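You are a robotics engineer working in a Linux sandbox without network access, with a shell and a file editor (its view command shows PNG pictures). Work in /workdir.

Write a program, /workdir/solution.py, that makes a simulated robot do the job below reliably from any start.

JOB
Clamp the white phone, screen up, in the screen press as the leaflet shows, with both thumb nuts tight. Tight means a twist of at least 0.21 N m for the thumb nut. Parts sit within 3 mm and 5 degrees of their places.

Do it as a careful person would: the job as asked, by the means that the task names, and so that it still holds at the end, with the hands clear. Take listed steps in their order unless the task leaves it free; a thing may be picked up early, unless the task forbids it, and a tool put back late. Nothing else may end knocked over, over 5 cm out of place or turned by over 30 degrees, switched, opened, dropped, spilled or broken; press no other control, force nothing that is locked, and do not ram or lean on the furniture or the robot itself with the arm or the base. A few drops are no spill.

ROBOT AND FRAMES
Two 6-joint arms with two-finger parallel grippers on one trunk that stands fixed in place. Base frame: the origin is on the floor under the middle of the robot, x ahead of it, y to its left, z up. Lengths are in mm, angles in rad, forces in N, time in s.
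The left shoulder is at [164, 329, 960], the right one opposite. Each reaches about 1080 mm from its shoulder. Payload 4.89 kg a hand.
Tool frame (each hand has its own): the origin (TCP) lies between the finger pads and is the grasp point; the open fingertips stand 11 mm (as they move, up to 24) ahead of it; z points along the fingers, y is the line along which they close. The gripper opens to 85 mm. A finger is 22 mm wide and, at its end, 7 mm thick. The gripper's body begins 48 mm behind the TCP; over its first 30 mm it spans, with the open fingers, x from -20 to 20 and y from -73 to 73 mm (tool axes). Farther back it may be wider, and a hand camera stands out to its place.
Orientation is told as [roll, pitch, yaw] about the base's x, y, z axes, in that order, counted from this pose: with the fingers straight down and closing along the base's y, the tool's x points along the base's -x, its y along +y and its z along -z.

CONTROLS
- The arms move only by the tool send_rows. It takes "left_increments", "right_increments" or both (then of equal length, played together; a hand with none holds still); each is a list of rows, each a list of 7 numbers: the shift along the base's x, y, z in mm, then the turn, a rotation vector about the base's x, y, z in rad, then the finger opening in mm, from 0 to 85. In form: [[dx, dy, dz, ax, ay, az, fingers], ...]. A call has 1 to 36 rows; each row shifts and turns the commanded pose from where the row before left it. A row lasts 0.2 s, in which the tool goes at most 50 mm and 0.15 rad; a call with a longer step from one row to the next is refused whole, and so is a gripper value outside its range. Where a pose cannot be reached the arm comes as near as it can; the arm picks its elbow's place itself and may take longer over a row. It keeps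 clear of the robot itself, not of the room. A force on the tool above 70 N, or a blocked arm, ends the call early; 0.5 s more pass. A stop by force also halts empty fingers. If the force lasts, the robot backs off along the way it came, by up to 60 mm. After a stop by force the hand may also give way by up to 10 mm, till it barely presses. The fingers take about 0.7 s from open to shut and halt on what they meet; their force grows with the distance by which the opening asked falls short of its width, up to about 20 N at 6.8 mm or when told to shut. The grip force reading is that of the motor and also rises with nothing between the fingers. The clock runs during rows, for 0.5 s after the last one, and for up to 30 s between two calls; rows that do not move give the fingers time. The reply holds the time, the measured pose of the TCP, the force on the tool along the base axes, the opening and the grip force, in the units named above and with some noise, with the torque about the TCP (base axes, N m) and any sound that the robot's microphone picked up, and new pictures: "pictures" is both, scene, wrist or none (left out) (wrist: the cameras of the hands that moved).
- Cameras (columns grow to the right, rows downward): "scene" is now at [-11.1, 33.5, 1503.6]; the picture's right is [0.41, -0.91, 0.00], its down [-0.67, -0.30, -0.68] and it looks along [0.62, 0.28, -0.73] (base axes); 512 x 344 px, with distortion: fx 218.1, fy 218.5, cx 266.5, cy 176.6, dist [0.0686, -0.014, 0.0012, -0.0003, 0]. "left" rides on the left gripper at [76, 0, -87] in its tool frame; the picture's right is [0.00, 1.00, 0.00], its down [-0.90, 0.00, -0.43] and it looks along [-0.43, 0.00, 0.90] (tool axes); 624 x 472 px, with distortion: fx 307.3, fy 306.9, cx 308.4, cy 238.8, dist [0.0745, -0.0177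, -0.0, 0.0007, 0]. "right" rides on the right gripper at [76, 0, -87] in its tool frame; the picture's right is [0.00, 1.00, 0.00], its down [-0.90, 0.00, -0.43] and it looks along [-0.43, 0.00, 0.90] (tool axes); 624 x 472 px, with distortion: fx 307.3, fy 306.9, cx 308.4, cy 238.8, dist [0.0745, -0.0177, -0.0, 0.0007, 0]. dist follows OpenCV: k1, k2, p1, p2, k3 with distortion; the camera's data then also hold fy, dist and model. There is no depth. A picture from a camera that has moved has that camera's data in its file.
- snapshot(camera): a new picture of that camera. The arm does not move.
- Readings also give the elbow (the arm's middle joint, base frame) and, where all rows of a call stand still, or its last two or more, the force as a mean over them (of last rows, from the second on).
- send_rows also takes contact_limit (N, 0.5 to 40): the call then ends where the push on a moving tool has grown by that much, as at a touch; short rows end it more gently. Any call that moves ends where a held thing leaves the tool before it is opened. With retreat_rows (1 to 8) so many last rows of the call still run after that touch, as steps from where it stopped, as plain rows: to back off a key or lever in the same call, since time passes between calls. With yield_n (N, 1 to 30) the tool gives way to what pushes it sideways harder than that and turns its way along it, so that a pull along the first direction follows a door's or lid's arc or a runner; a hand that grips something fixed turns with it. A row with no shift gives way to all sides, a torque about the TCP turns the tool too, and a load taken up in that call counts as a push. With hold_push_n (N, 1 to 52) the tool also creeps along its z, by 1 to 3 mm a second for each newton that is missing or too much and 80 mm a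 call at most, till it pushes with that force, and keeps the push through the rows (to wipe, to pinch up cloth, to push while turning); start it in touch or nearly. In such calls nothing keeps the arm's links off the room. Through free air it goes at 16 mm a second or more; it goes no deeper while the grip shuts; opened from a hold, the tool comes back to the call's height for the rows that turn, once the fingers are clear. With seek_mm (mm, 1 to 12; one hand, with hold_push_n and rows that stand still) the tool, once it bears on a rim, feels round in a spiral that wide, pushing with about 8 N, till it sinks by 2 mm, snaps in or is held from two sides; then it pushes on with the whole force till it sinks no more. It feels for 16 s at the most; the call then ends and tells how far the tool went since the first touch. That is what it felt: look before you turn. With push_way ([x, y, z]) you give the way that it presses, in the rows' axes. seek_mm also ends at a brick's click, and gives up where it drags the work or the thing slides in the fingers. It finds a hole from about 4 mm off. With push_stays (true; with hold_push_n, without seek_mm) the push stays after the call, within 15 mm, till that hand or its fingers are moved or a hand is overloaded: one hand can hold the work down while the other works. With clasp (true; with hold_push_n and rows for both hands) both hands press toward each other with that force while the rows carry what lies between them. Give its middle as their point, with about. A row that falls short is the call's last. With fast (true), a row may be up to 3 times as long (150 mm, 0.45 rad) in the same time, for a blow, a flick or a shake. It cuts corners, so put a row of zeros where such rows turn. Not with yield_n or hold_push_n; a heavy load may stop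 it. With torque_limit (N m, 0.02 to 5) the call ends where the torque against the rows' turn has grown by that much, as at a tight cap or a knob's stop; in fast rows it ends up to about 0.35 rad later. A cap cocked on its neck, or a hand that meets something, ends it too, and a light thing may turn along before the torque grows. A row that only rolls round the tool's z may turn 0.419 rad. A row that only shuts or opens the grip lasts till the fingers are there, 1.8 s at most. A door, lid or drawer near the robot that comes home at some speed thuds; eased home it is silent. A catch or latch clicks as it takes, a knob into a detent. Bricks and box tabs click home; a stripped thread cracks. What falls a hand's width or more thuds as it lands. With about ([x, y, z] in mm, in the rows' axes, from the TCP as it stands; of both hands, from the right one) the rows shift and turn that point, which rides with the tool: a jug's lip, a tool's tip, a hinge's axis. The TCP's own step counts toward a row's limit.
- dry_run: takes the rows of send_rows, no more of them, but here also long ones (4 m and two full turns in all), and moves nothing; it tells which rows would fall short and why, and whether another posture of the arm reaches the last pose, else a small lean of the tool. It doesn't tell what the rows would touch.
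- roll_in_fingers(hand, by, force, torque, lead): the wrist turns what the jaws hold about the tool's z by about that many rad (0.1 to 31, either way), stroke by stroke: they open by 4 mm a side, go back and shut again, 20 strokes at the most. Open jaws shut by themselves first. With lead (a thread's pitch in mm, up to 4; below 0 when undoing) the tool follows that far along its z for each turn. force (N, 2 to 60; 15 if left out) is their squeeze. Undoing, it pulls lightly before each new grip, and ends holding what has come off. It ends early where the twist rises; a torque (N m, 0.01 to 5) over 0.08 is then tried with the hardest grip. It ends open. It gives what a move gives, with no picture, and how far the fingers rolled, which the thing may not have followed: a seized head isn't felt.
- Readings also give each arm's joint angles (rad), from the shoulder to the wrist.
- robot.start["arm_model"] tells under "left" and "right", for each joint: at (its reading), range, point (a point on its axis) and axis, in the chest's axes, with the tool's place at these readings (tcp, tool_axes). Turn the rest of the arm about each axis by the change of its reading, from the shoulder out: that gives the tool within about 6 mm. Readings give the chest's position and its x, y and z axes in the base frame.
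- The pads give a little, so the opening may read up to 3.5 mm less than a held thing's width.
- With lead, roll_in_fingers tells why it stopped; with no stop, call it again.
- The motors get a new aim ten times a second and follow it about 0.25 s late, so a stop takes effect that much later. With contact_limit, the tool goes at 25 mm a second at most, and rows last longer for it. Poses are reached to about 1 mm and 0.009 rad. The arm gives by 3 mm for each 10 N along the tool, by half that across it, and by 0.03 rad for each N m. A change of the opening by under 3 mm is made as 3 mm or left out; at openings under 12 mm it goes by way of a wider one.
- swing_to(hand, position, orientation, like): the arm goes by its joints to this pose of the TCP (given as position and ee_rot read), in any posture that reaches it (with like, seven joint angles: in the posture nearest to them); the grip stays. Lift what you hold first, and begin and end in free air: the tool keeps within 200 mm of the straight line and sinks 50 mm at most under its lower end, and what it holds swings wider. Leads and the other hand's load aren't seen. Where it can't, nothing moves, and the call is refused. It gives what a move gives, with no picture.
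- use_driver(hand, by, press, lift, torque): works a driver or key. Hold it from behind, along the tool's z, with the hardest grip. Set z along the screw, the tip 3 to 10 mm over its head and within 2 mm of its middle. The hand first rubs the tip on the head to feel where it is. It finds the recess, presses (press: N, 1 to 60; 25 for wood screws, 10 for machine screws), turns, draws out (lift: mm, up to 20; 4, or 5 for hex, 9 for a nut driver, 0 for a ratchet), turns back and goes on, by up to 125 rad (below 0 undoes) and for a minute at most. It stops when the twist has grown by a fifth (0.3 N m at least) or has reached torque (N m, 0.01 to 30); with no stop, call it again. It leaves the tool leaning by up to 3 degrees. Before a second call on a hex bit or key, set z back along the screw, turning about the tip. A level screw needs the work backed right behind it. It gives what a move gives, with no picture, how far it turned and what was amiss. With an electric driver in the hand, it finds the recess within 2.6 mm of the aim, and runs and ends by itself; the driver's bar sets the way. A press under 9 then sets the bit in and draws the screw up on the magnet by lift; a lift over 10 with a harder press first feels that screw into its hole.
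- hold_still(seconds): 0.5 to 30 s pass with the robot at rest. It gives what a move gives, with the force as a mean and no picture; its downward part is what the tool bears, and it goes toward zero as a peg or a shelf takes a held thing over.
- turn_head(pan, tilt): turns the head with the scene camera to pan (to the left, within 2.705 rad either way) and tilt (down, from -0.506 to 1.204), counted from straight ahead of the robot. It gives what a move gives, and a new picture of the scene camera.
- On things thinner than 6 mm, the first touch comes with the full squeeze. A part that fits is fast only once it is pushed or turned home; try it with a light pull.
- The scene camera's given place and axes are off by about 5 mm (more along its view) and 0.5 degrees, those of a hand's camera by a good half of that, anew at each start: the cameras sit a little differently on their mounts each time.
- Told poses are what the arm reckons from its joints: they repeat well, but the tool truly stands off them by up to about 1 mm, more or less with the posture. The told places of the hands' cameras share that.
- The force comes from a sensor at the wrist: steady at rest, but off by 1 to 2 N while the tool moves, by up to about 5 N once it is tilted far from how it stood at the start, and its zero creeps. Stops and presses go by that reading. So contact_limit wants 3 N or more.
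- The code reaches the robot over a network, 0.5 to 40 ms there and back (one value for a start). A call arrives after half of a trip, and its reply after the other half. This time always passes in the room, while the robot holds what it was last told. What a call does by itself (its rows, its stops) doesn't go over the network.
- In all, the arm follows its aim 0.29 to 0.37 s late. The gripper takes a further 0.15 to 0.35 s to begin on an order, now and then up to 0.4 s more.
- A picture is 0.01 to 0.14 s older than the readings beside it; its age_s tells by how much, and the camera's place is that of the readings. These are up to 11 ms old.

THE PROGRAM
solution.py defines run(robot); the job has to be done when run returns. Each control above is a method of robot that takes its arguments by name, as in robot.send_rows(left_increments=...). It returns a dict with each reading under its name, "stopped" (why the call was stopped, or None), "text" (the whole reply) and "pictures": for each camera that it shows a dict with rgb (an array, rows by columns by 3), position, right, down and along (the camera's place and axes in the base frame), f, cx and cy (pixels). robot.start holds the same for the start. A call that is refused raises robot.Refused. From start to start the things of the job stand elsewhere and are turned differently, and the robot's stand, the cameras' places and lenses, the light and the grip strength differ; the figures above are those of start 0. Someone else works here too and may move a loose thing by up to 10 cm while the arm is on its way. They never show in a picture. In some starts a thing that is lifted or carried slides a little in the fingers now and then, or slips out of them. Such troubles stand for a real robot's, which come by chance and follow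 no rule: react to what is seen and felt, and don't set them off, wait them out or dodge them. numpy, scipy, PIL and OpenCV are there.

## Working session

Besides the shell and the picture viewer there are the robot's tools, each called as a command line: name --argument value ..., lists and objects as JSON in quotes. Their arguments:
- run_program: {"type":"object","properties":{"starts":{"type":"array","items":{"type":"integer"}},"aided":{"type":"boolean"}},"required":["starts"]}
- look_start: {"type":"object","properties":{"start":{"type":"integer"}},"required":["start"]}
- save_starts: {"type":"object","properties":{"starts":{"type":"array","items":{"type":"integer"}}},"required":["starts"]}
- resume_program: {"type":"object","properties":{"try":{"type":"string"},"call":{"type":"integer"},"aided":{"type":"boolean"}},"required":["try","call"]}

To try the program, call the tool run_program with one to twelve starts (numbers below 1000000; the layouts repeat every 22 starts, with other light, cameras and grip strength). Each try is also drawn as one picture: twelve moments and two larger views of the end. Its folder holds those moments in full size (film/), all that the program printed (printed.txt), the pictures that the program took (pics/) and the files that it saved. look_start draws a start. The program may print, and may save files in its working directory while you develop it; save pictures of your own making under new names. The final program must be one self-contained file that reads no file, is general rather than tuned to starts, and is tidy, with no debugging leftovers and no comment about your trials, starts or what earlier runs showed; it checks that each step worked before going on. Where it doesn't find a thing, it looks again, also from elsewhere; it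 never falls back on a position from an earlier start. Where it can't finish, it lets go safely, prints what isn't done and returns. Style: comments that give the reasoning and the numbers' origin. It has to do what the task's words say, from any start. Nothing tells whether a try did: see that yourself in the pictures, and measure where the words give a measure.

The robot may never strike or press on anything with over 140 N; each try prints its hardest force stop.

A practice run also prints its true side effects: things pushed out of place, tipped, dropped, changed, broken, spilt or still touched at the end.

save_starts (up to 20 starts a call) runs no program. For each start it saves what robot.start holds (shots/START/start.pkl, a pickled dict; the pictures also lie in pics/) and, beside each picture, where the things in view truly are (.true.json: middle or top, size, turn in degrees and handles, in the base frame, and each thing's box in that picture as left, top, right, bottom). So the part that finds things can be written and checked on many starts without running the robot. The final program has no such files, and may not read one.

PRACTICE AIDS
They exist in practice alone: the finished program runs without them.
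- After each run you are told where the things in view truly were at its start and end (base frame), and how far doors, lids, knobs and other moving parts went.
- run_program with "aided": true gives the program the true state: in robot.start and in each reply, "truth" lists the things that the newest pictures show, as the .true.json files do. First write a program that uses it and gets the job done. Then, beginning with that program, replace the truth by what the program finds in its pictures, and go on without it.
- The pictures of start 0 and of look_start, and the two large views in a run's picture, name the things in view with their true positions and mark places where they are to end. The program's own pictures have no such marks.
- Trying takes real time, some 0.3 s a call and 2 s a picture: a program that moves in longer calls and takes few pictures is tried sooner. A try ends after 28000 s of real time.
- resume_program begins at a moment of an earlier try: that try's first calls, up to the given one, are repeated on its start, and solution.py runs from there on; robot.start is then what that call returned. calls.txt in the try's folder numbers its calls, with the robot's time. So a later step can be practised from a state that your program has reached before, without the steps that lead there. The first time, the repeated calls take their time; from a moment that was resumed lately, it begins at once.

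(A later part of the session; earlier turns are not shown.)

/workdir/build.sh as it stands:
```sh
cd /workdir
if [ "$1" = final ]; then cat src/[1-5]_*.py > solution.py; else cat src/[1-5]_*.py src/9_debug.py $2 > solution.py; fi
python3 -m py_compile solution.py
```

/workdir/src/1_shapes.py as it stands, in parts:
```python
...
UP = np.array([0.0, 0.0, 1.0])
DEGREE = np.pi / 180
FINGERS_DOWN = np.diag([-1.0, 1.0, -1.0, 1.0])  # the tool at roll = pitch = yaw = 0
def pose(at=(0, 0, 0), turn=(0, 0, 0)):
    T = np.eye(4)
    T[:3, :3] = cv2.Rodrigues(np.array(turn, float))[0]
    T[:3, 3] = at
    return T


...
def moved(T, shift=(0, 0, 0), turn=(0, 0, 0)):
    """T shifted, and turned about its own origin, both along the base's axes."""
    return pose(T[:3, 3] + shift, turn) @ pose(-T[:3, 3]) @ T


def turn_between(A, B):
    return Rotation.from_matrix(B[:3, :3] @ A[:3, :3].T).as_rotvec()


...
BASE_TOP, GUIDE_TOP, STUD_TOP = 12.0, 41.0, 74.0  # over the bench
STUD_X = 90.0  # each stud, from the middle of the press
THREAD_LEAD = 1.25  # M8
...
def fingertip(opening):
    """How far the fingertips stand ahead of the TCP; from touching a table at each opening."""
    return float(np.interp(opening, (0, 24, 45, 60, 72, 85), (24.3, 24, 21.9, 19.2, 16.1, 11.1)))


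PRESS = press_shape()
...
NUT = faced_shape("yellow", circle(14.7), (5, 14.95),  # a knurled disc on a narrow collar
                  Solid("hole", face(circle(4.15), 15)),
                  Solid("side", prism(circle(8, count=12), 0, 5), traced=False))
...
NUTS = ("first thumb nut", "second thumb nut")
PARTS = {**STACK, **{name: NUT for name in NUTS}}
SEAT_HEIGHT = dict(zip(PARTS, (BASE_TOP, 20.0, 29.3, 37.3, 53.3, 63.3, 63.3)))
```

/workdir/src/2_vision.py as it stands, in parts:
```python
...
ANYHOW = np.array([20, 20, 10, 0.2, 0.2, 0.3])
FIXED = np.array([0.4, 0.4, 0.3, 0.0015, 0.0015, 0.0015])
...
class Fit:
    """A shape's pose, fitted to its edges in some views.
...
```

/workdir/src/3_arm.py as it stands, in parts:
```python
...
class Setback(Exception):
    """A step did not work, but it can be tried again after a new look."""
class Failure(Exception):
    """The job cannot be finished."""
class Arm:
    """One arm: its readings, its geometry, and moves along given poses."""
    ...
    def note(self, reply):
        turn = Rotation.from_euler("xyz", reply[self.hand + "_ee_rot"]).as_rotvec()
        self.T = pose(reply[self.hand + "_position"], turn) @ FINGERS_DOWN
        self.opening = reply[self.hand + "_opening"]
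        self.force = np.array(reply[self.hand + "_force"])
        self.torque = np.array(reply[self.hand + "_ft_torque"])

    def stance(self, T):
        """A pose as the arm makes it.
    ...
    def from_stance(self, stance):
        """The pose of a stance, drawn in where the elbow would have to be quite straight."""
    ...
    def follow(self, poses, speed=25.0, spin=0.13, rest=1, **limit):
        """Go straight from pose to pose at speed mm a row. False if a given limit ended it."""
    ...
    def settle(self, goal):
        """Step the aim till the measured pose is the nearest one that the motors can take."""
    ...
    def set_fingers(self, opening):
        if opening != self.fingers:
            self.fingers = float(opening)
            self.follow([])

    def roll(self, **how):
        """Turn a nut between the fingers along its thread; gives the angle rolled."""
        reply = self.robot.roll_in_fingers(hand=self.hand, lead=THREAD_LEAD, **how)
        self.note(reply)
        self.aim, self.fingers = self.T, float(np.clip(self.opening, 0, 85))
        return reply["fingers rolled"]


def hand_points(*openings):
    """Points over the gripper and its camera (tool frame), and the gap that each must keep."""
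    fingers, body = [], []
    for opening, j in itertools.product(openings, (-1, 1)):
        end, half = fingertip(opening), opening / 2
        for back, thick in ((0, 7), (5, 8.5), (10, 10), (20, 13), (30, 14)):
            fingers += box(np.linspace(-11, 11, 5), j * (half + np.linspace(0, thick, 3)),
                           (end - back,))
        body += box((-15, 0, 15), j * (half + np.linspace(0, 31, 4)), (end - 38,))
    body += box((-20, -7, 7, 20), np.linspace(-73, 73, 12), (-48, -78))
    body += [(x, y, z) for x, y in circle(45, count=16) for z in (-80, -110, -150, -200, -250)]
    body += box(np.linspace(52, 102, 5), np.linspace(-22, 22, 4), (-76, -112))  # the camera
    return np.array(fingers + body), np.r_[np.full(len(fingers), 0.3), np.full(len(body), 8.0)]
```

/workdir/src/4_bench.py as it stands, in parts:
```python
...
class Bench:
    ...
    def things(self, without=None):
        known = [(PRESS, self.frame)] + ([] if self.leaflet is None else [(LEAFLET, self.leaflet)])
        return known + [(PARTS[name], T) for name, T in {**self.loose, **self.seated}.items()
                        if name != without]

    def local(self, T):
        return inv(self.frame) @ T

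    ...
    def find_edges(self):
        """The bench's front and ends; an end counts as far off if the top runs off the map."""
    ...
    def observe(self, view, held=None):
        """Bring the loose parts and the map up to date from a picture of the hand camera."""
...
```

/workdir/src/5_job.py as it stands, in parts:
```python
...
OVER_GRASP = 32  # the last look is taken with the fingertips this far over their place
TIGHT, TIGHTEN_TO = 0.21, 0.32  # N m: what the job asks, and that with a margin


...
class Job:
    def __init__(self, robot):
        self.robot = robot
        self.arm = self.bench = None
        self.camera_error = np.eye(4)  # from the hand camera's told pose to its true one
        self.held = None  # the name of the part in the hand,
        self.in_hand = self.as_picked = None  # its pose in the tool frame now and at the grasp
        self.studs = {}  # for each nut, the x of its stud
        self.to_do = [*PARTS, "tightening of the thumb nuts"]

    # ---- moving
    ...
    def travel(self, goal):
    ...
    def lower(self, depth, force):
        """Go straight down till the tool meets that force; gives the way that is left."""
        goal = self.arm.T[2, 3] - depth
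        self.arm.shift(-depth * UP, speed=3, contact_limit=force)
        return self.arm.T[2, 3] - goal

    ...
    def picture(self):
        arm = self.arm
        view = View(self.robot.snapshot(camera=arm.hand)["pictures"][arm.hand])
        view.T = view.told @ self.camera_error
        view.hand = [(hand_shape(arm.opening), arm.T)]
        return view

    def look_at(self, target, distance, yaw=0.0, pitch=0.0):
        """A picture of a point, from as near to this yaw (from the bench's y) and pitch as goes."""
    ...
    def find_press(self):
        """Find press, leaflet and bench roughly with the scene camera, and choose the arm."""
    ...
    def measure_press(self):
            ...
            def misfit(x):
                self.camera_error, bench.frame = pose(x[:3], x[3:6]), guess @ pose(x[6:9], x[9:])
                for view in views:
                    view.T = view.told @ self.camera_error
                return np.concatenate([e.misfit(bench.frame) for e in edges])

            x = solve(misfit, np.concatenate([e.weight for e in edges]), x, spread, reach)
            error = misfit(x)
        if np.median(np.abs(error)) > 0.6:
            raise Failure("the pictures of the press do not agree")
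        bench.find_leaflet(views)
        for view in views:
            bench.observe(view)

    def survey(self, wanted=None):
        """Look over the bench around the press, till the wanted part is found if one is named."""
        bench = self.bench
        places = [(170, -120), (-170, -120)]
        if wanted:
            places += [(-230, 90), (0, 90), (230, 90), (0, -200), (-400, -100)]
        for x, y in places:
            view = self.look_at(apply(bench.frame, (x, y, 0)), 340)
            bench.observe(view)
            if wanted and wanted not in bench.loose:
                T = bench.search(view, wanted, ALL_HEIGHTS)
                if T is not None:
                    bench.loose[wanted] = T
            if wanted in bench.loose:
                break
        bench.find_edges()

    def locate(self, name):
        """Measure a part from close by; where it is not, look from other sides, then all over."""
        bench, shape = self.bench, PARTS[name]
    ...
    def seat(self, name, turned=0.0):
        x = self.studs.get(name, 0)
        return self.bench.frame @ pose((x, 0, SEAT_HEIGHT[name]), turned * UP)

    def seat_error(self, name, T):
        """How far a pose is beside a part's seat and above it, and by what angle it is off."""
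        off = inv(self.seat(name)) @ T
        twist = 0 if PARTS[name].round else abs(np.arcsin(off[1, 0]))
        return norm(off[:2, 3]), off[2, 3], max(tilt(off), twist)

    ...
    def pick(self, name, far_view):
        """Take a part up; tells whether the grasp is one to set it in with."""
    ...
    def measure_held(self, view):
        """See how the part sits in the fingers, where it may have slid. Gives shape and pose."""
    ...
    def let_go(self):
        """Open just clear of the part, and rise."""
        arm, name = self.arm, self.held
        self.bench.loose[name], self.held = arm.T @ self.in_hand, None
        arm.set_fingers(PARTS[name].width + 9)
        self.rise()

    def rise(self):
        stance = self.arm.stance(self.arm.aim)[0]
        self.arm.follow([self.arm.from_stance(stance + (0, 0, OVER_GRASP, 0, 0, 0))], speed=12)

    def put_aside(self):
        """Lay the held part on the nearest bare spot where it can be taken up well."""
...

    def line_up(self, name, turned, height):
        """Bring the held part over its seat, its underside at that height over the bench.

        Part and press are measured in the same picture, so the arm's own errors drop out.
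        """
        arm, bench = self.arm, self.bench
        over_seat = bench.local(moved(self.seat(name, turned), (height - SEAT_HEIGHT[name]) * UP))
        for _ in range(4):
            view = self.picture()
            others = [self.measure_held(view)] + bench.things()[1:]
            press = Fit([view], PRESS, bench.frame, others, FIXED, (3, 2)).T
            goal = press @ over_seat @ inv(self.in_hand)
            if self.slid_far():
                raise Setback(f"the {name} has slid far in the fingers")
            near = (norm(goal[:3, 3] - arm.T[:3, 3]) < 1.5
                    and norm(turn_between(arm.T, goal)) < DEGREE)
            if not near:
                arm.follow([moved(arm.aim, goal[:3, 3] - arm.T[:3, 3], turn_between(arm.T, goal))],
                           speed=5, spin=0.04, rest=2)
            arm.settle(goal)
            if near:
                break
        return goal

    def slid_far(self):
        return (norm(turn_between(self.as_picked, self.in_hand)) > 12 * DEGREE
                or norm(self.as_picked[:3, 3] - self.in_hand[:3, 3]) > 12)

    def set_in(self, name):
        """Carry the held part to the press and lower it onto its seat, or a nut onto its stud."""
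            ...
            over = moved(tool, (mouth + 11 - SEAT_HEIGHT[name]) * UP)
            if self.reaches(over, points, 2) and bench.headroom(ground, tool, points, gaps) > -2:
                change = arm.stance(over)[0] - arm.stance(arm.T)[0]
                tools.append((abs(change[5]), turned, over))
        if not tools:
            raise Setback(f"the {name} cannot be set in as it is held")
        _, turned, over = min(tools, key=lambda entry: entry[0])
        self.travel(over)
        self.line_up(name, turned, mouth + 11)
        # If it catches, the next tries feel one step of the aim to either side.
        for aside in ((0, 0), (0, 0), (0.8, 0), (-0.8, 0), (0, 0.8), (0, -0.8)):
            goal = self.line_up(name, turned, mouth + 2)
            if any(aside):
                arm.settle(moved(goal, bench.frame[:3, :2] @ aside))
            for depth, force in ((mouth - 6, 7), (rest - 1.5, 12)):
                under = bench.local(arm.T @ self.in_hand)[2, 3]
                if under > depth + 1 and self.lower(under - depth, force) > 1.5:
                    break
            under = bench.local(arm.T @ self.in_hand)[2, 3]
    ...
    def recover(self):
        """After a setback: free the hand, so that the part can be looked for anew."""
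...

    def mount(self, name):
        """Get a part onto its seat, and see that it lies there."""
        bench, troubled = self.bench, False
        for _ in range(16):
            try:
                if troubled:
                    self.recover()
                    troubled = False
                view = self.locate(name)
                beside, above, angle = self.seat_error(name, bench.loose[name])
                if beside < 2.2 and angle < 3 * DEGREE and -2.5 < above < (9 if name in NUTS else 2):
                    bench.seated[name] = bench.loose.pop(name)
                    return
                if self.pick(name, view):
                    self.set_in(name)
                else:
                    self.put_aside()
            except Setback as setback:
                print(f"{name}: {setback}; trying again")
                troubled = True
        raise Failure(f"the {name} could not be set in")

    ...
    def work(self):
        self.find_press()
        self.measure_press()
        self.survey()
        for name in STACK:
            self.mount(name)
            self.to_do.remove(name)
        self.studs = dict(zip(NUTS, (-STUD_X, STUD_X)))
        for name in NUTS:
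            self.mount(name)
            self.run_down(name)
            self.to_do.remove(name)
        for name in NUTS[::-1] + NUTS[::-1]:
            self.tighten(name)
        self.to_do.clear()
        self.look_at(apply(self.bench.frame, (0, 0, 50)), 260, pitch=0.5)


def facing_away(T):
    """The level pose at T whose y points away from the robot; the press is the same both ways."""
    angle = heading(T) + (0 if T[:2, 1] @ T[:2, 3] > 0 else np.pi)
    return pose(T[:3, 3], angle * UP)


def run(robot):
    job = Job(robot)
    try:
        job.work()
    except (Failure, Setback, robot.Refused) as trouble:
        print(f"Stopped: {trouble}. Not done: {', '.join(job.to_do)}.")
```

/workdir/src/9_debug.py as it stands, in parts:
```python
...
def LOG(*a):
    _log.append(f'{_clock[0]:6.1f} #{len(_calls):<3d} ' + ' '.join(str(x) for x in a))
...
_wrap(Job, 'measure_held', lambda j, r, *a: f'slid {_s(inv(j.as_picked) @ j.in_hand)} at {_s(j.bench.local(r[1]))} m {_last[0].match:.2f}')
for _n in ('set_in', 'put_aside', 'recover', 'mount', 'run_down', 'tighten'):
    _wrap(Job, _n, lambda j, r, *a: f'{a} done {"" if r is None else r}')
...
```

```bash
cd /workdir; cut -c1-260 runs/012_start10/log.txt | grep -v -E '^(left|chest|head)'
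```

```text
 683.4 #1       roll_in_fingers {'by': 8, 'torque': 0.3, 'lead': 1.25} ['fingers rolled: 7.191', 'strokes: 5', 'stopped: the twist at the wrist rose to the torque asked for'] [868.1, -125.0, 827.4] F [-0.3, -0.9, -0.6] T [0.12, -0.03, 0.01] 41.1
 683.4 #1   clock: 683.4
right_position: [868.1, -125.0, 827.4]
right_ee_rot: [-0.005, -0.003, 0.232]
right_force: [-0.3, -0.9, -0.6]
right_mean force: [-0.29, -0.79, -0.61]
right_ft_torque: [0.12, -0.03, 0.01]
right_opening: 41.1
right_finger_force: 0.1
right_joint angles: [0.195, 1.058, 0.0, 0.77, 1.831, 1.576, -0.037]
right_elbow: [422.0, -341.1, 1168.9]
fingers rolled: 7.191
strokes: 5
stopped: the twist at the wrist rose to the torque asked for
 684.6 #2   rows [868.1, -125.0, 827.5] [-0.005, -0.003, 0.231] F [-0.4, -0.8, -0.8] T [0.1, -0.06, 0.02] 41.1 0.1
 686.2 #3   clock: 686.2
right_position: [868.1, -125.0, 827.5]
right_ee_rot: [-0.005, -0.003, 0.231]
right_force: [-0.4, -0.7, -0.5]
right_mean force: [-0.31, -0.79, -0.58]
right_ft_torque: [0.09, -0.06, 0.02]
right_opening: 41.1
right_finger_force: 0.1
right_joint angles: [0.195, 1.058, 0.0, 0.77, 1.831, 1.576, -0.037]
right_elbow: [422.0, -341.1, 1168.9]
 687.8 #4   rows [868.1, -125.0, 827.5] [-0.004, -0.003, 0.229] F [0.7, -1.4, -0.6] T [0.06, 0.0, -0.13] 26.9 22.6
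 689.2 #5   rows [868.2, -125.0, 827.4] [-0.002, -0.004, 0.204] F [-1.1, -0.5, -0.7] T [0.19, -0.1, 0.09] 26.9 21.6
 690.6 #6   rows [868.2, -125.1, 827.4] [0.0, -0.005, 0.175] F [-0.1, -1.5, -0.9] T [0.21, 0.02, 0.12] 26.9 21.6
 692.0 #7   rows [868.2, -125.0, 827.4] [-0.002, -0.004, 0.147] F [-0.6, -0.4, -0.9] T [-0.01, -0.02, 0.19] 27.2 21.9
 693.5 #8   rows [868.2, -125.0, 827.3] [0.0, -0.005, 0.115] F [-0.3, -1.1, -0.9] T [0.13, -0.08, 0.18] 27.2 21.6
 694.9 #9   rows [868.3, -125.0, 827.2] [-0.003, -0.002, 0.089] F [0.2, 0.0, -0.7] T [-0.05, -0.06, 0.21] 27.2 21.7
 696.3 #10  rows [868.3, -125.0, 827.2] [-0.003, -0.002, 0.059] F [0.4, 0.4, -0.9] T [-0.03, -0.03, 0.21] 27.2 21.1
 697.8 #11  rows [868.4, -125.0, 827.1] [-0.003, -0.003, 0.029] F [0.6, 0.0, -0.7] T [-0.02, -0.08, 0.26] 27.5 21.7
 699.2 #12  rows [868.4, -125.0, 827.0] [-0.004, -0.004, -0.002] F [0.3, -0.1, -0.6] T [-0.02, -0.15, 0.18] 27.5 21.7
 701.7 #13  [0.01, -0.11, 0.16]
 703.3 #14  rows [868.4, -125.0, 827.9] [-0.003, -0.003, -0.01] F [-0.5, -0.9, -0.9] T [0.11, -0.06, 0.0] 42.3 0.1
 703.3 #14  real 707 cpu 1
```

```bash
cd /workdir && cat > dev/x1.py <<'E'

def _run(robot):
    arm = Arm.__new__(Arm); arm.robot=robot; arm.hand='right'; arm.note(robot.start); arm.aim=arm.T; arm.fingers=42.0
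    def roll(**k):
        o = robot.roll_in_fingers(hand='right', lead=1.25, **k); arm.note(o); arm.aim=arm.T
        o = robot.snapshot(camera='right'); LOG([(t['name'],t['centre'],t['yaw'],t['tilt'],t['foot_top_z']) for t in o['truth'] if 'nut' in t['name'] or 'bar' in t['name']])
    def go(y):
        g=pose((867.8,y,829.5),1.3*UP)@FINGERS_DOWN
        arm.follow([moved(arm.aim,30*UP),moved(g,30*UP),moved(g,30*UP)],speed=15); arm.follow([g],speed=6,rest=2); arm.settle(g)
    roll(by=12, torque=0.3)
    go(-305.1)
    roll(by=12, torque=0.3)
    roll(by=2, torque=0.3)
    go(-125.1)
    roll(by=2, torque=0.3)
    roll(by=2, torque=0.3)
    roll(by=2, torque=0.36)
    roll(by=2, torque=0.45)
E
sh build.sh dev dev/x1.py
```

```text
(no output)
```

resume_program --try "runs/011_start10" --call 256 --aided true

```text
start 10: the program ran to its end; ended at 781 s after 19 calls; force stops 0; side effects: none; picture: runs/013_start10/film.png
truly, at the start (base frame, mm): green pad middle [882.0, -21.0, 744.0], turned -29.0 degrees; white phone middle [753.0, -9.0, 745.0], turned -92.0 degrees; red pad middle [821.0, -446.0, 744.0], turned -87.0 degrees; pressure plate middle [715.0, -312.0, 748.0], turned -173.0 degrees; bridge bar middle [678.0, -140.0, 745.0], turned 90.0 degrees; thumb nut middle [752.0, -158.0, 747.0], turned 54.0 degrees; thumb nut middle [627.0, -176.0, 747.0], turned 81.0 degrees; leaflet middle [1033.0, -331.0, 873.0], turned -103.0 degrees
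truly, at the end (base frame, mm): green pad middle [868.0, -215.0, 756.0], turned -90.0 degrees; white phone middle [868.0, -215.0, 765.0], turned -90.0 degrees; red pad middle [868.0, -216.0, 773.0], turned -90.0 degrees; pressure plate middle [869.0, -215.0, 785.0], turned -90.0 degrees; bridge bar middle [868.0, -215.0, 798.0], turned 90.0 degrees; thumb nut middle [868.0, -125.0, 810.0], turned -99.0 degrees; leaflet middle [1033.0, -331.0, 873.0], turned -103.0 degrees; cleaning tray middle [800.0, 185.0, 754.0], turned -90.0 degrees; microfibre cloth middle [823.0, 495.0, 742.0], its own corners [[644.0, 627.0, 741.0], [687.0, 318.0, 741.0], [1002.0, 366.0, 741.0], [957.0, 667.0, 741.0]], 99% lying open; swab tube middle [718.0, 730.0, 779.0], turned -90.0 degrees; lab stool middle [894.0, 17.0, 280.0], turned 20.0 degrees
```

```bash
cd /workdir; cut -c1-300 runs/013_start10/log.txt | grep -v -E '^(left|chest|head)'
```

```text
 683.2 #1       roll_in_fingers {'lead': 1.25, 'by': 12, 'torque': 0.3} ['fingers rolled: 7.191', 'strokes: 5', 'stopped: the twist at the wrist rose to the torque asked for'] [868.0, -124.9, 827.6] F [-0.3, -0.5, -0.7] T [0.05, -0.04, 0.01] 41.1
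 683.2 #2   [('bridge bar', [868.0, -215.0, 798.0], 91.0, 0, [792.0, 804.0]), ('thumb nut', [868.0, -125.0, 810.0], -88.0, 0, [803.0, 818.0])]
 704.8 #6       roll_in_fingers {'lead': 1.25, 'by': 12, 'torque': 0.3} ['fingers rolled: 0.646', 'strokes: 2', 'stopped: the twist at the wrist rose to the torque asked for'] [868.3, -304.7, 829.3] F [-0.3, -0.7, -0.9] T [0.07, -0.03, 0.0] 43.2
 704.8 #7   [('bridge bar', [868.0, -215.0, 798.0], 90.0, 0, [793.0, 804.0]), ('thumb nut', [868.0, -305.0, 811.0], -30.0, 0, [804.0, 819.0])]
 717.4 #8       roll_in_fingers {'lead': 1.25, 'by': 2, 'torque': 0.3} ['fingers rolled: 0.017', 'strokes: 2', 'stopped: the twist at the wrist rose to the torque asked for'] [868.3, -304.7, 829.2] F [-0.4, -0.9, -0.6] T [0.11, -0.05, 0.01] 41.1
 717.4 #9   [('bridge bar', [868.0, -215.0, 798.0], 90.0, 0, [793.0, 804.0]), ('thumb nut', [868.0, -125.0, 810.0], -75.0, 0, [803.0, 818.0]), ('thumb nut', [868.0, -305.0, 811.0], -33.0, 0, [804.0, 819.0])]
 732.0 #12      roll_in_fingers {'lead': 1.25, 'by': 2, 'torque': 0.3} ['fingers rolled: 2.007', 'strokes: 2'] [868.5, -125.3, 829.1] F [-0.4, -0.9, -0.8] T [0.12, -0.08, 0.01] 42.0
 732.0 #13  [('bridge bar', [868.0, -215.0, 798.0], 90.0, 0, [793.0, 804.0]), ('thumb nut', [868.0, -125.0, 810.0], -94.0, 0, [803.0, 818.0])]
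 746.5 #14      roll_in_fingers {'lead': 1.25, 'by': 2, 'torque': 0.3} ['fingers rolled: 0.524', 'strokes: 2', 'stopped: the twist at the wrist rose to the torque asked for'] [869.0, -125.4, 828.6] F [-0.8, -0.8, -0.8] T [0.11, -0.12, 0.02] 43.5
 746.5 #15  [('bridge bar', [868.0, -215.0, 798.0], 90.0, 0, [793.0, 804.0]), ('thumb nut', [868.0, -125.0, 810.0], -95.0, 0, [803.0, 818.0]), ('thumb nut', [868.0, -305.0, 811.0], -28.0, 0, [804.0, 819.0])]
 763.3 #16      roll_in_fingers {'lead': 1.25, 'by': 2, 'torque': 0.36} ['fingers rolled: 2.007', 'strokes: 3'] [868.2, -125.2, 827.7] F [-1.1, -0.4, -0.8] T [0.05, -0.15, -0.01] 41.1
 763.3 #17  [('bridge bar', [868.0, -215.0, 798.0], 90.0, 0, [793.0, 804.0]), ('thumb nut', [868.0, -125.0, 810.0], -98.0, 0, [803.0, 818.0])]
 780.7 #18      roll_in_fingers {'lead': 1.25, 'by': 2, 'torque': 0.45} ['fingers rolled: 2.007', 'strokes: 2'] [867.5, -125.6, 827.0] F [-0.9, -0.5, -0.9] T [0.05, -0.13, 0.0] 42.8
 780.7 #19  [('bridge bar', [868.0, -215.0, 798.0], 90.0, 0, [793.0, 804.0]), ('thumb nut', [868.0, -125.0, 810.0], -99.0, 0, [803.0, 818.0])]
 780.7 #19  real 229 cpu 1
```

```bash
cd /workdir && cat > dev/x1.py <<'E'

def _run(robot):
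    arm = Arm.__new__(Arm); arm.robot=robot; arm.hand='right'; arm.note(robot.start); arm.aim=arm.T; arm.fingers=42.0
    def tr(o): return [(t['centre'][1],t['yaw']) for t in o.get('truth',[]) if 'nut' in t['name']]
    def snap():
        o = robot.snapshot(camera='right'); return tr(o)
    def st(tag=''):
        o=_calls[-1][2]; LOG(tag,'yaw %.1f'%np.degrees(o['right_ee_rot'][2]),'Tz',o['right_ft_torque'][2],'F',o['right_force'],o['right_opening'],o['right_finger_force'],tr(o) or snap())
    def roll(**k):
        o = robot.roll_in_fingers(hand='right', lead=1.25, **k); arm.note(o); arm.aim=arm.T; st('roll')
    def go(y):
        g=pose((867.8,y,829.5),1.3*UP)@FINGERS_DOWN
        arm.follow([moved(arm.aim,30*UP),moved(g,30*UP),moved(g,30*UP)],speed=15); arm.follow([g],speed=6,rest=2); arm.settle(g)
    LOG(snap())
    roll(by=12, torque=0.3); LOG(snap())
    for i in range(3):
        robot.hold_still(seconds=5); st('wait')
    LOG(snap())
    arm.set_fingers(0); st('shut')
    for i in range(20):
        arm.follow([moved(arm.aim,turn=-3*DEGREE*UP)],rest=1); st('step')
    LOG(snap())
    arm.set_fingers(42); st('open')
    for i in range(2):
        robot.hold_still(seconds=10); st('wait')
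    LOG(snap())
E
sh build.sh dev dev/x1.py
```

```text
(no output)
```

resume_program --try "runs/011_start10" --call 256 --aided true

```text
start 10: the program ran to its end; ended at 746 s after 33 calls; force stops 0; side effects: none; picture: runs/014_start10/film.png
truly, at the start (base frame, mm): green pad middle [882.0, -21.0, 744.0], turned -29.0 degrees; white phone middle [753.0, -9.0, 745.0], turned -92.0 degrees; red pad middle [821.0, -446.0, 744.0], turned -87.0 degrees; pressure plate middle [715.0, -312.0, 748.0], turned -173.0 degrees; bridge bar middle [678.0, -140.0, 745.0], turned 90.0 degrees; thumb nut middle [752.0, -158.0, 747.0], turned 54.0 degrees; thumb nut middle [627.0, -176.0, 747.0], turned 81.0 degrees; leaflet middle [1033.0, -331.0, 873.0], turned -103.0 degrees
truly, at the end (base frame, mm): green pad middle [868.0, -215.0, 756.0], turned -90.0 degrees; white phone middle [868.0, -215.0, 765.0], turned -90.0 degrees; red pad middle [868.0, -215.0, 773.0], turned -90.0 degrees; pressure plate middle [869.0, -214.0, 785.0], turned -90.0 degrees; bridge bar middle [868.0, -215.0, 798.0], turned 91.0 degrees; thumb nut middle [868.0, -125.0, 810.0], turned -106.0 degrees; thumb nut middle [868.0, -305.0, 812.0], turned -2.0 degrees; leaflet middle [1033.0, -331.0, 873.0], turned -103.0 degrees; cleaning tray middle [800.0, 185.0, 754.0], turned -90.0 degrees; microfibre cloth middle [823.0, 495.0, 742.0], its own corners [[644.0, 627.0, 741.0], [687.0, 318.0, 741.0], [1002.0, 366.0, 741.0], [957.0, 667.0, 741.0]], 99% lying open; swab tube middle [718.0, 730.0, 779.0], turned -90.0 degrees; lab stool middle [894.0, 17.0, 280.0], turned 20.0 degrees
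```

```bash
cd /workdir; cut -c1-200 runs/014_start10/log.txt | grep -v -E '^(left|chest|head)'; ls runs/014_start10/pics | head
```

```text
   0.0 #1   [(-125.0, -23.0)]
 683.5 #2       roll_in_fingers {'lead': 1.25, 'by': 12, 'torque': 0.3} ['fingers rolled: 7.295', 'strokes: 5', 'stopped: the twist at the wrist rose to the torque asked for'] [868.1, -125.0, 827.5] F
 683.5 #2   roll yaw 17.7 Tz 0.02 F [-0.3, -0.6, -0.9] 41.1 0.1 [(-125.0, -97.0)]
 683.5 #3   [(-125.0, -97.0)]
 689.1 #4   wait yaw 17.7 Tz 0.01 F [-0.4, -0.8, -1.1] 41.1 0.2 [(-125.0, -97.0)]
 694.6 #5   wait yaw 17.7 Tz 0.02 F [-0.1, -0.9, -0.9] 41.1 0.2 [(-125.0, -97.0)]
 700.2 #6   wait yaw 17.7 Tz 0.02 F [-0.3, -0.8, -1.1] 41.1 0.1 [(-125.0, -97.0)]
 700.2 #7   [(-125.0, -97.0)]
 701.6 #8   shut yaw 17.5 Tz -0.12 F [-0.4, -0.5, -0.9] 26.9 21.7 [(-125.0, -97.0)]
 702.6 #9   step yaw 15.0 Tz 0.16 F [-0.2, -1.3, -0.1] 26.9 21.6 [(-125.0, -97.0)]
 703.7 #10  step yaw 11.8 Tz 0.17 F [-0.4, -1.0, -0.8] 26.9 22.0 [(-125.0, -99.0)]
 704.7 #11  step yaw 8.9 Tz 0.2 F [-0.9, -0.8, -0.4] 27.2 21.5 [(-125.0, -101.0)]
 705.7 #12  step yaw 6.3 Tz 0.3 F [-0.5, -1.1, -0.8] 27.5 21.8 [(-125.0, -102.0)]
 706.7 #13  step yaw 3.1 Tz 0.29 F [-0.5, -1.3, -0.9] 28.1 21.8 [(-125.0, -102.0)]
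 707.8 #14  step yaw 0.3 Tz 0.21 F [-0.9, -2.0, -0.2] 28.1 22.0 [(-125.0, -103.0)]
 708.8 #15  step yaw -2.7 Tz 0.19 F [0.1, -0.6, -0.9] 28.4 21.8 [(-125.0, -104.0)]
 709.8 #16  step yaw -5.7 Tz 0.19 F [0.0, -1.0, -0.9] 28.4 22.3 [(-125.0, -104.0)]
 711.7 #17  step yaw -9.0 Tz 0.16 F [-0.4, 0.7, -0.6] 28.7 22.1 [(-125.0, -105.0)]
 712.7 #18  step yaw -11.9 Tz -0.04 F [-1.1, -0.3, -1.1] 28.7 21.9 [(-125.0, -105.0)]
 713.7 #19  step yaw -14.9 Tz 0.17 F [-0.5, -0.5, -0.9] 28.7 22.1 [(-125.0, -105.0)]
 714.7 #20  step yaw -17.9 Tz 0.11 F [-0.2, -0.9, -0.9] 28.7 21.8 [(-125.0, -105.0)]
 715.8 #21  step yaw -21.0 Tz 0.13 F [-0.2, -0.8, -1.2] 28.7 21.5 [(-125.0, -105.0)]
 716.8 #22  step yaw -24.1 Tz 0.1 F [0.4, -0.7, -0.6] 28.4 21.8 [(-125.0, -105.0)]
 717.8 #23  step yaw -27.4 Tz -0.1 F [1.3, -1.3, -1.7] 28.1 21.6 [(-125.0, -105.0)]
 718.8 #24  step yaw -30.0 Tz 0.02 F [-0.3, -0.3, -0.8] 28.1 21.8 [(-125.0, -105.0)]
 719.8 #25  step yaw -33.2 Tz -0.02 F [-0.6, -0.3, -0.7] 27.2 21.3 [(-125.0, -105.0)]
 720.9 #26  step yaw -36.0 Tz 0.16 F [-0.8, -1.3, -0.7] 26.9 21.7 [(-125.0, -105.0)]
 721.9 #27  step yaw -38.8 Tz 0.32 F [-0.6, -0.8, -0.8] 26.9 21.7 [(-125.0, -105.0)]
 722.9 #28  step yaw -41.8 Tz 0.31 F [-0.5, -1.6, -1.0] 27.2 22.1 [(-125.0, -106.0)]
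 722.9 #29  [(-125.0, -106.0)]
 725.0 #30  open yaw -42.3 Tz 0.01 F [-0.3, -0.6, -0.8] 42.3 0.0 [(-125.0, -106.0)]
 735.5 #31  wait yaw -42.3 Tz 0.01 F [-0.4, -0.8, -0.6] 42.3 0.1 [(-125.0, -106.0)]
 746.1 #32  wait yaw -42.3 Tz 0.01 F [-0.5, -0.9, -0.7] 42.3 0.0 [(-125.0, -106.0)]
 746.1 #33  [(-125.0, -106.0), (-305.0, -2.0)]
 746.1 #33  real 156 cpu 1
296_right.json
296_right.png
299_right.json
299_right.png
303_right.json
303_right.png
326_right.json
326_right.png
330_right.json
330_right.png
```

```bash
cd /workdir && python3 - <<'E'
s=open('dev/x1.py').read()
a=s.index("    LOG(snap())\n    roll(by=12")
open('dev/xh.py','w').write(s[:a])
E
cat dev/xh.py > dev/x1.py; cat >> dev/x1.py <<'E'
    roll(by=12, torque=0.3)
    arm.follow([moved(arm.aim,turn=(-80*DEGREE-_calls[-2][2]['right_ee_rot'][2] if 'right_ee_rot' not in _calls[-1][2] else -80*DEGREE-_calls[-1][2]['right_ee_rot'][2])*UP)]); t=snap(); LOG(t)
    ny=t[0][1]; want=(ny+112.5+80+22.5)%45-22.5
    arm.follow([moved(arm.aim,turn=want*DEGREE*UP)])
    arm.set_fingers(0); st('shut')
    for i in range(24):
        arm.follow([moved(arm.aim,turn=(3 if i<10 else 8)*DEGREE*UP)],rest=0); st('back')
    for i in range(30):
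        arm.follow([moved(arm.aim,turn=-(8 if i<14 else 3)*DEGREE*UP)],rest=0); st('step')
    arm.set_fingers(42); st('open')
E
sh build.sh dev dev/x1.py
```

```text
(no output)
```

resume_program --try "runs/011_start10" --call 256 --aided true

```text
start 10: the program ran to its end; ended at 741 s after 60 calls; force stops 0; side effects: none; picture: runs/015_start10/film.png
truly, at the start (base frame, mm): green pad middle [882.0, -21.0, 744.0], turned -29.0 degrees; white phone middle [753.0, -9.0, 745.0], turned -92.0 degrees; red pad middle [821.0, -446.0, 744.0], turned -87.0 degrees; pressure plate middle [715.0, -312.0, 748.0], turned -173.0 degrees; bridge bar middle [678.0, -140.0, 745.0], turned 90.0 degrees; thumb nut middle [752.0, -158.0, 747.0], turned 54.0 degrees; thumb nut middle [627.0, -176.0, 747.0], turned 81.0 degrees; leaflet middle [1033.0, -331.0, 873.0], turned -103.0 degrees
truly, at the end (base frame, mm): green pad middle [868.0, -215.0, 756.0], turned -90.0 degrees; white phone middle [868.0, -215.0, 765.0], turned -90.0 degrees; red pad middle [868.0, -215.0, 773.0], turned -90.0 degrees; pressure plate middle [869.0, -214.0, 785.0], turned -90.0 degrees; bridge bar middle [868.0, -215.0, 798.0], turned 91.0 degrees; thumb nut middle [868.0, -125.0, 810.0], turned -99.0 degrees; leaflet middle [1033.0, -331.0, 873.0], turned -103.0 degrees; cleaning tray middle [800.0, 185.0, 754.0], turned -90.0 degrees; microfibre cloth middle [823.0, 495.0, 742.0], its own corners [[644.0, 627.0, 741.0], [687.0, 318.0, 741.0], [1002.0, 366.0, 741.0], [957.0, 667.0, 741.0]], 99% lying open; swab tube middle [718.0, 730.0, 779.0], turned -90.0 degrees; lab stool middle [894.0, 17.0, 280.0], turned 20.0 degrees
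```

```bash
cd /workdir; cut -c1-200 runs/015_start10/log.txt | sed -E 's/F \[[^]]*\]//; s/\(-125.0, //; s/\(-305.0, //; s/\.0\)//g' | cut -c13-
```

```text
    roll_in_fingers {'lead': 1.25, 'by': 12, 'torque': 0.3} ['fingers rolled: 7.191', 'strokes: 5', 'stopped: the twist at the wrist rose to the torque asked for'] [868.0, -124.9, 827.6] F
roll yaw 26.6 Tz 0.01  41.1 0.1 [-88]
[-88]
shut yaw -65.5 Tz 0.0  26.9 22.1 [-88]
back yaw -63.3 Tz -0.26  26.9 21.6 [-87]
back yaw -60.4 Tz -0.3  26.9 21.6 [-84]
back yaw -57.5 Tz -0.24  26.9 22.1 [-82]
back yaw -54.1 Tz -0.27  27.2 21.8 [-79]
back yaw -51.4 Tz -0.21  27.2 21.5 [-76]
back yaw -48.4 Tz -0.31  27.2 21.7 [-73]
back yaw -45.1 Tz -0.2  27.2 21.5 [-70]
back yaw -42.1 Tz -0.17  27.2 21.6 [-67]
back yaw -39.1 Tz -0.18  27.2 22.3 [-64]
back yaw -36.1 Tz -0.12  27.2 21.8 [-61]
back yaw -27.9 Tz 0.0  27.2 22.0 [-52]
back yaw -19.8 Tz -0.02  27.2 21.9 [-44]
back yaw -11.8 Tz -0.06  26.9 21.0 [-36]
back yaw -3.8 Tz -0.05  26.9 22.2 [-28]
back yaw 4.2 Tz -0.04  26.9 21.9 [-20]
back yaw 12.0 Tz -0.02  26.9 21.4 [-12]
back yaw 20.3 Tz -0.01  26.9 21.6 [-4]
back yaw 28.2 Tz -0.04  26.9 21.6 [4]
back yaw 36.1 Tz -0.02  26.9 21.9 [12]
back yaw 44.2 Tz -0.05  26.9 22.4 [20]
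back yaw 52.2 Tz -0.02  26.9 21.7 [28]
back yaw 60.2 Tz 0.0  26.9 21.6 [36]
back yaw 68.0 Tz 0.01  26.9 21.6 [44]
back yaw 76.3 Tz -0.03  26.9 21.8 [52]
step yaw 68.4 Tz 0.02  26.9 22.0 [44]
step yaw 60.5 Tz 0.06  26.9 21.7 [36]
step yaw 52.5 Tz 0.02  26.9 21.9 [28]
step yaw 44.2 Tz 0.03  26.9 21.6 [20]
step yaw 36.4 Tz 0.04  26.9 22.1 [12]
step yaw 28.3 Tz 0.04  26.9 22.0 [4]
step yaw 20.4 Tz 0.04  26.9 22.0 [-4]
step yaw 12.5 Tz 0.03  26.9 21.5 [-12]
step yaw 4.5 Tz 0.04  26.9 22.0 [-20]
step yaw -3.7 Tz 0.05  26.9 21.5 [-28]
step yaw -11.6 Tz 0.08  26.9 22.2 [-35]
step yaw -19.7 Tz 0.09  26.9 21.8 [-44]
step yaw -27.6 Tz 0.07  26.9 22.2 [-51]
step yaw -35.3 Tz 0.14  26.9 21.6 [-59]
step yaw -38.4 Tz 0.2  26.9 21.6 [-61]
step yaw -41.3 Tz 0.11  26.9 21.7 [-64]
step yaw -44.3 Tz 0.21  26.9 21.5 [-67]
step yaw -47.3 Tz 0.18  26.9 22.1 [-69]
step yaw -50.4 Tz 0.18  26.9 21.9 [-72]
step yaw -53.2 Tz 0.19  26.9 21.8 [-75]
step yaw -56.2 Tz 0.23  26.9 22.1 [-78]
step yaw -59.2 Tz 0.25  26.9 22.7 [-80]
step yaw -62.2 Tz 0.34  26.9 22.2 [-83]
step yaw -65.0 Tz 0.24  26.9 22.0 [-86]
step yaw -68.3 Tz 0.28  27.2 21.9 [-89]
step yaw -71.1 Tz 0.24  27.2 22.1 [-91]
step yaw -74.1 Tz 0.35  27.2 21.7 [-94]
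step yaw -77.1 Tz 0.27  27.2 21.7 [-96]
step yaw -80.4 Tz 0.22  27.5 22.3 [-98]
step yaw -83.2 Tz 0.25  27.5 21.2 [-99]
open yaw -83.7 Tz 0.01  42.0 0.1 [-99]
real 198 cpu 1
```

```bash
cd /workdir && python3 - <<'E'
s=open('src/3_arm.py').read()
a=s.index("    def roll(self, **how):"); b=s.index("def hand_points")
s=s[:a]+'''    def roll(self, **how):
        """Turn a nut along its thread; gives the angle rolled, and why it stopped if it did."""
        reply = self.robot.roll_in_fingers(hand=self.hand, lead=THREAD_LEAD, **how)
        self.note(reply)
        self.aim, self.fingers = self.T, float(np.clip(self.opening, 0, 85))
        return reply["fingers rolled"], reply["stopped"] or ""


'''+s[b:]
open('src/3_arm.py','w').write(s)

s=open('src/5_job.py').read()
s=s.replace('''TIGHT, TIGHTEN_TO = 0.21, 0.32  # N m: what the job asks, and that with a margin
''','''TIGHT = 0.21  # N m, as the job asks
PROOF, HARDEST = TIGHT + 0.03, 0.36  # with the sensor's noise; about where the fingers slip
''')
a=s.index("    def line_up(self"); b=s.index("    def slid_far(self)")
s=s[:a]+'''    def line_up(self, name, turned, height):
        """Bring the held part over its seat, its underside at that height over the bench.

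        Part and press are measured in the same picture, so the arm's own errors drop out.
        """
        arm, bench = self.arm, self.bench
        over_seat = bench.local(moved(self.seat(name, turned), (height - SEAT_HEIGHT[name]) * UP))
        for _ in range(4):
            view = self.picture()
            others = [self.measure_held(view)] + bench.things()[1:]
            press = Fit([view], PRESS, bench.frame, others, FIXED, (3, 2)).T
            goal = press @ over_seat @ inv(self.in_hand)
            if self.slid_far():
                raise Setback(f"the {name} has slid far in the fingers")
            shift, turn = goal[:3, 3] - arm.T[:3, 3], turn_between(arm.T, goal)
            if norm(shift) > 1.5 or norm(turn) > DEGREE:
                arm.follow([moved(arm.aim, shift, turn)], speed=5, spin=0.04, rest=2)
            arm.settle(goal)
            if norm(shift) < 5 and norm(turn) < 2 * DEGREE:
                break
        return goal

'''+s[b:]
s=s.replace('''        self.line_up(name, turned, mouth + 11)
''','''        self.line_up(name, turned, mouth + 11)
        self.lower(9, force=7)
''')
a=s.index("    def mount(self, name):"); b=s.index("def facing_away")
s=s[:a]+'''    def is_seated(self, name, T, spare=2.0):
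        """Whether a part lies on its seat, well within the job's 3 mm and 5 degrees."""
        beside, above, angle = self.seat_error(name, T)
        return beside < 2.2 and angle < 3.5 * DEGREE and -2.5 < above < spare

    def mount(self, name):
        """Look where a part is and bring it one step nearer to its seat. True once it is there."""
        bench = self.bench
        view = self.locate(name)
        T = bench.loose[name]
        # The bar rocks on the boss, so each nut is run down only as far as keeps it level.
        if self.is_seated(name, T, 0.7 if name in NUTS and name not in self.snug else 2.0):
            bench.seated[name] = bench.loose.pop(name)
            return True
        if name in NUTS and self.is_seated(name, T, STUD_TOP - 2 - SEAT_HEIGHT[name]):
            self.run_down(name)
        elif self.pick(name, view):
            self.set_in(name)
        else:
            self.put_aside()
        return False

    # ---- the nuts

    def at_nut(self, name, height):
        """The tool around a nut whose underside is at that height.

        A stroke of the wrist turns 2.6 rad clockwise; from this yaw the camera stays on the
        robot's side of the stud, away from the leaflet.
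        """
        place = (self.studs[name], 0, height + 3.5 + fingertip(NUT.width))
        return self.bench.frame @ pose(place, (np.pi / 2 + 1.3) * UP) @ FINGERS_DOWN

    def take_nut(self, name, height):
        """Bring the open fingers down around a nut on its stud."""
        arm, goal = self.arm, self.at_nut(name, height)
        arm.set_fingers(NUT.width + 13)
        self.travel(arm.from_stance(arm.stance(goal)[0] + (0, 0, 24, 0, 0, 0)))
        arm.follow([moved(goal, 14 * UP)], speed=8)
        arm.settle(moved(goal, 14 * UP))
        if self.lower(arm.T[2, 3] - goal[2, 3], force=8) > 2:
            raise Setback(f"the fingers met something over the {name}")
        arm.settle(goal)

    def run_down(self, name):
        """Turn a nut by the angle that its height over the bar calls for."""
        arm, bench = self.arm, self.bench
        sink = THREAD_LEAD / (2 * np.pi)  # mm for each rad
        height = bench.local(bench.loose[name])[2, 3]
        self.take_nut(name, height)
        for _ in range(4):  # one call ends after a minute
            rolled, stopped = arm.roll(by=min(31, (height - SEAT_HEIGHT[name]) / sink))
            height -= rolled * sink
            if stopped or height < SEAT_HEIGHT[name] + 0.1:
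                break
            arm.follow([self.at_nut(name, height)], rest=2)
            arm.settle(self.at_nut(name, height))
        if stopped:
            self.snug.add(name)
        bench.loose[name] = moved(self.seat(name), (height - SEAT_HEIGHT[name]) * UP)
        self.rise()

    def twist(self, name, angle, torque):
        """Turn a seated nut on by that angle at most; tells whether it took that torque."""
        self.take_nut(name, SEAT_HEIGHT[name])
        _, stopped = self.arm.roll(by=angle, torque=torque)
        self.rise()
        return "rose to the torque" in stopped

    def tighten(self):
        """Tighten the nuts by turns, since each eases a little when the other is drawn up."""
        if not all([self.twist(name, 2.6, PROOF) for name in NUTS[::-1]]):
            return False
        for name in 2 * NUTS[::-1]:
            self.twist(name, 1.6, HARDEST)
        return all([self.twist(name, 1.6, PROOF) for name in NUTS[::-1]])

    # ---- the whole job

    def inspect(self):
        """See that the bar and the nuts still sit right; the bar holds all that lies under it."""
        bench = self.bench
        view = self.look_at(self.seat("bridge bar")[:3, 3], 240)
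        fits = {name: Fit([view], PARTS[name], self.seat(name), bench.things(name), ANYHOW / 5)
                for name in ("bridge bar", *NUTS)}
        return all(fit.good and self.is_seated(name, fit.T) for name, fit in fits.items())

    def withdraw(self):
        """Lay down what is still held, and take the hand well up and back from the bench."""
        arm = self.arm
        try:
            self.recover()
        except (Setback, Failure):
            if self.held:  # it can go nowhere else, so it is set down on what lies below
                self.lower(self.bench.local(arm.T @ self.in_hand)[2, 3], force=7)
                self.let_go()
        self.travel(self.bench.frame @ pose((0, -200, 260), np.pi / 2 * UP) @ FINGERS_DOWN)

    def insist(self, what, tries, step, *arguments):
        """Repeat a step till it tells that it is done, and free the hand after each setback."""
        troubled = False
        for _ in range(tries):
            try:
                if troubled:
                    self.recover()
                    troubled = False
                if step(*arguments):
                    return
            except Setback as setback:
                print(f"{what}: {setback}; trying again")
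                troubled = True
        raise Failure(f"{what} did not work out")

    def work(self):
        self.find_press()
        self.insist("measuring the press", 3, self.measure_press)
        self.insist("looking over the bench", 3, self.survey)
        for name in PARTS:
            self.insist(f"fitting the {name}", 18, self.mount, name)
            self.to_do.remove(name)
        self.insist("tightening the nuts", 8, self.tighten)
        self.to_do.remove("tightening")
        self.insist("the last check", 3, self.inspect)


'''+s[b:]
s=s.replace('''        self.studs = {}  # for each nut, the x of its stud
        self.to_do = [*PARTS, "tightening of the thumb nuts"]
''','''        self.studs = dict(zip(NUTS, (-STUD_X, STUD_X)))
        self.snug = set()  # the nuts that were felt to meet the bar
        self.to_do = [*PARTS, "tightening", "last check"]
''')
s=s.replace('''        for view in views:
            bench.observe(view)

''','''        for view in views:
            bench.observe(view)
        return True

''')
s=s.replace('''        bench.find_edges()

    def locate''','''        bench.find_edges()
        return True

    def locate''')
s=s.replace('raise Failure("the pictures of the press do not agree")','raise Setback("the pictures of the press do not agree")')
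a=s.index("def run(robot):")
s=s[:a]+'''def run(robot):
    job, troubles = Job(robot), (Failure, Setback, robot.Refused)
    try:
        job.work()
        print(f"The phone is clamped; each thumb nut took a twist of {PROOF:.2f} N m or more.")
    except troubles as trouble:
        print(f"Stopped: {trouble}. Not done: {', '.join(job.to_do)}.")
    try:
        if job.arm:
            job.withdraw()
    except troubles as trouble:
        print(f"The hand could not be drawn back: {trouble}.")
'''
open('src/5_job.py','w').write(s)
s=open('src/9_debug.py').read()
s=s.replace("'run_down', 'tighten'):","'run_down', 'tighten', 'inspect', 'withdraw'):")
open('src/9_debug.py','w').write(s)
E
sh build.sh
```

```text
(no output)
```

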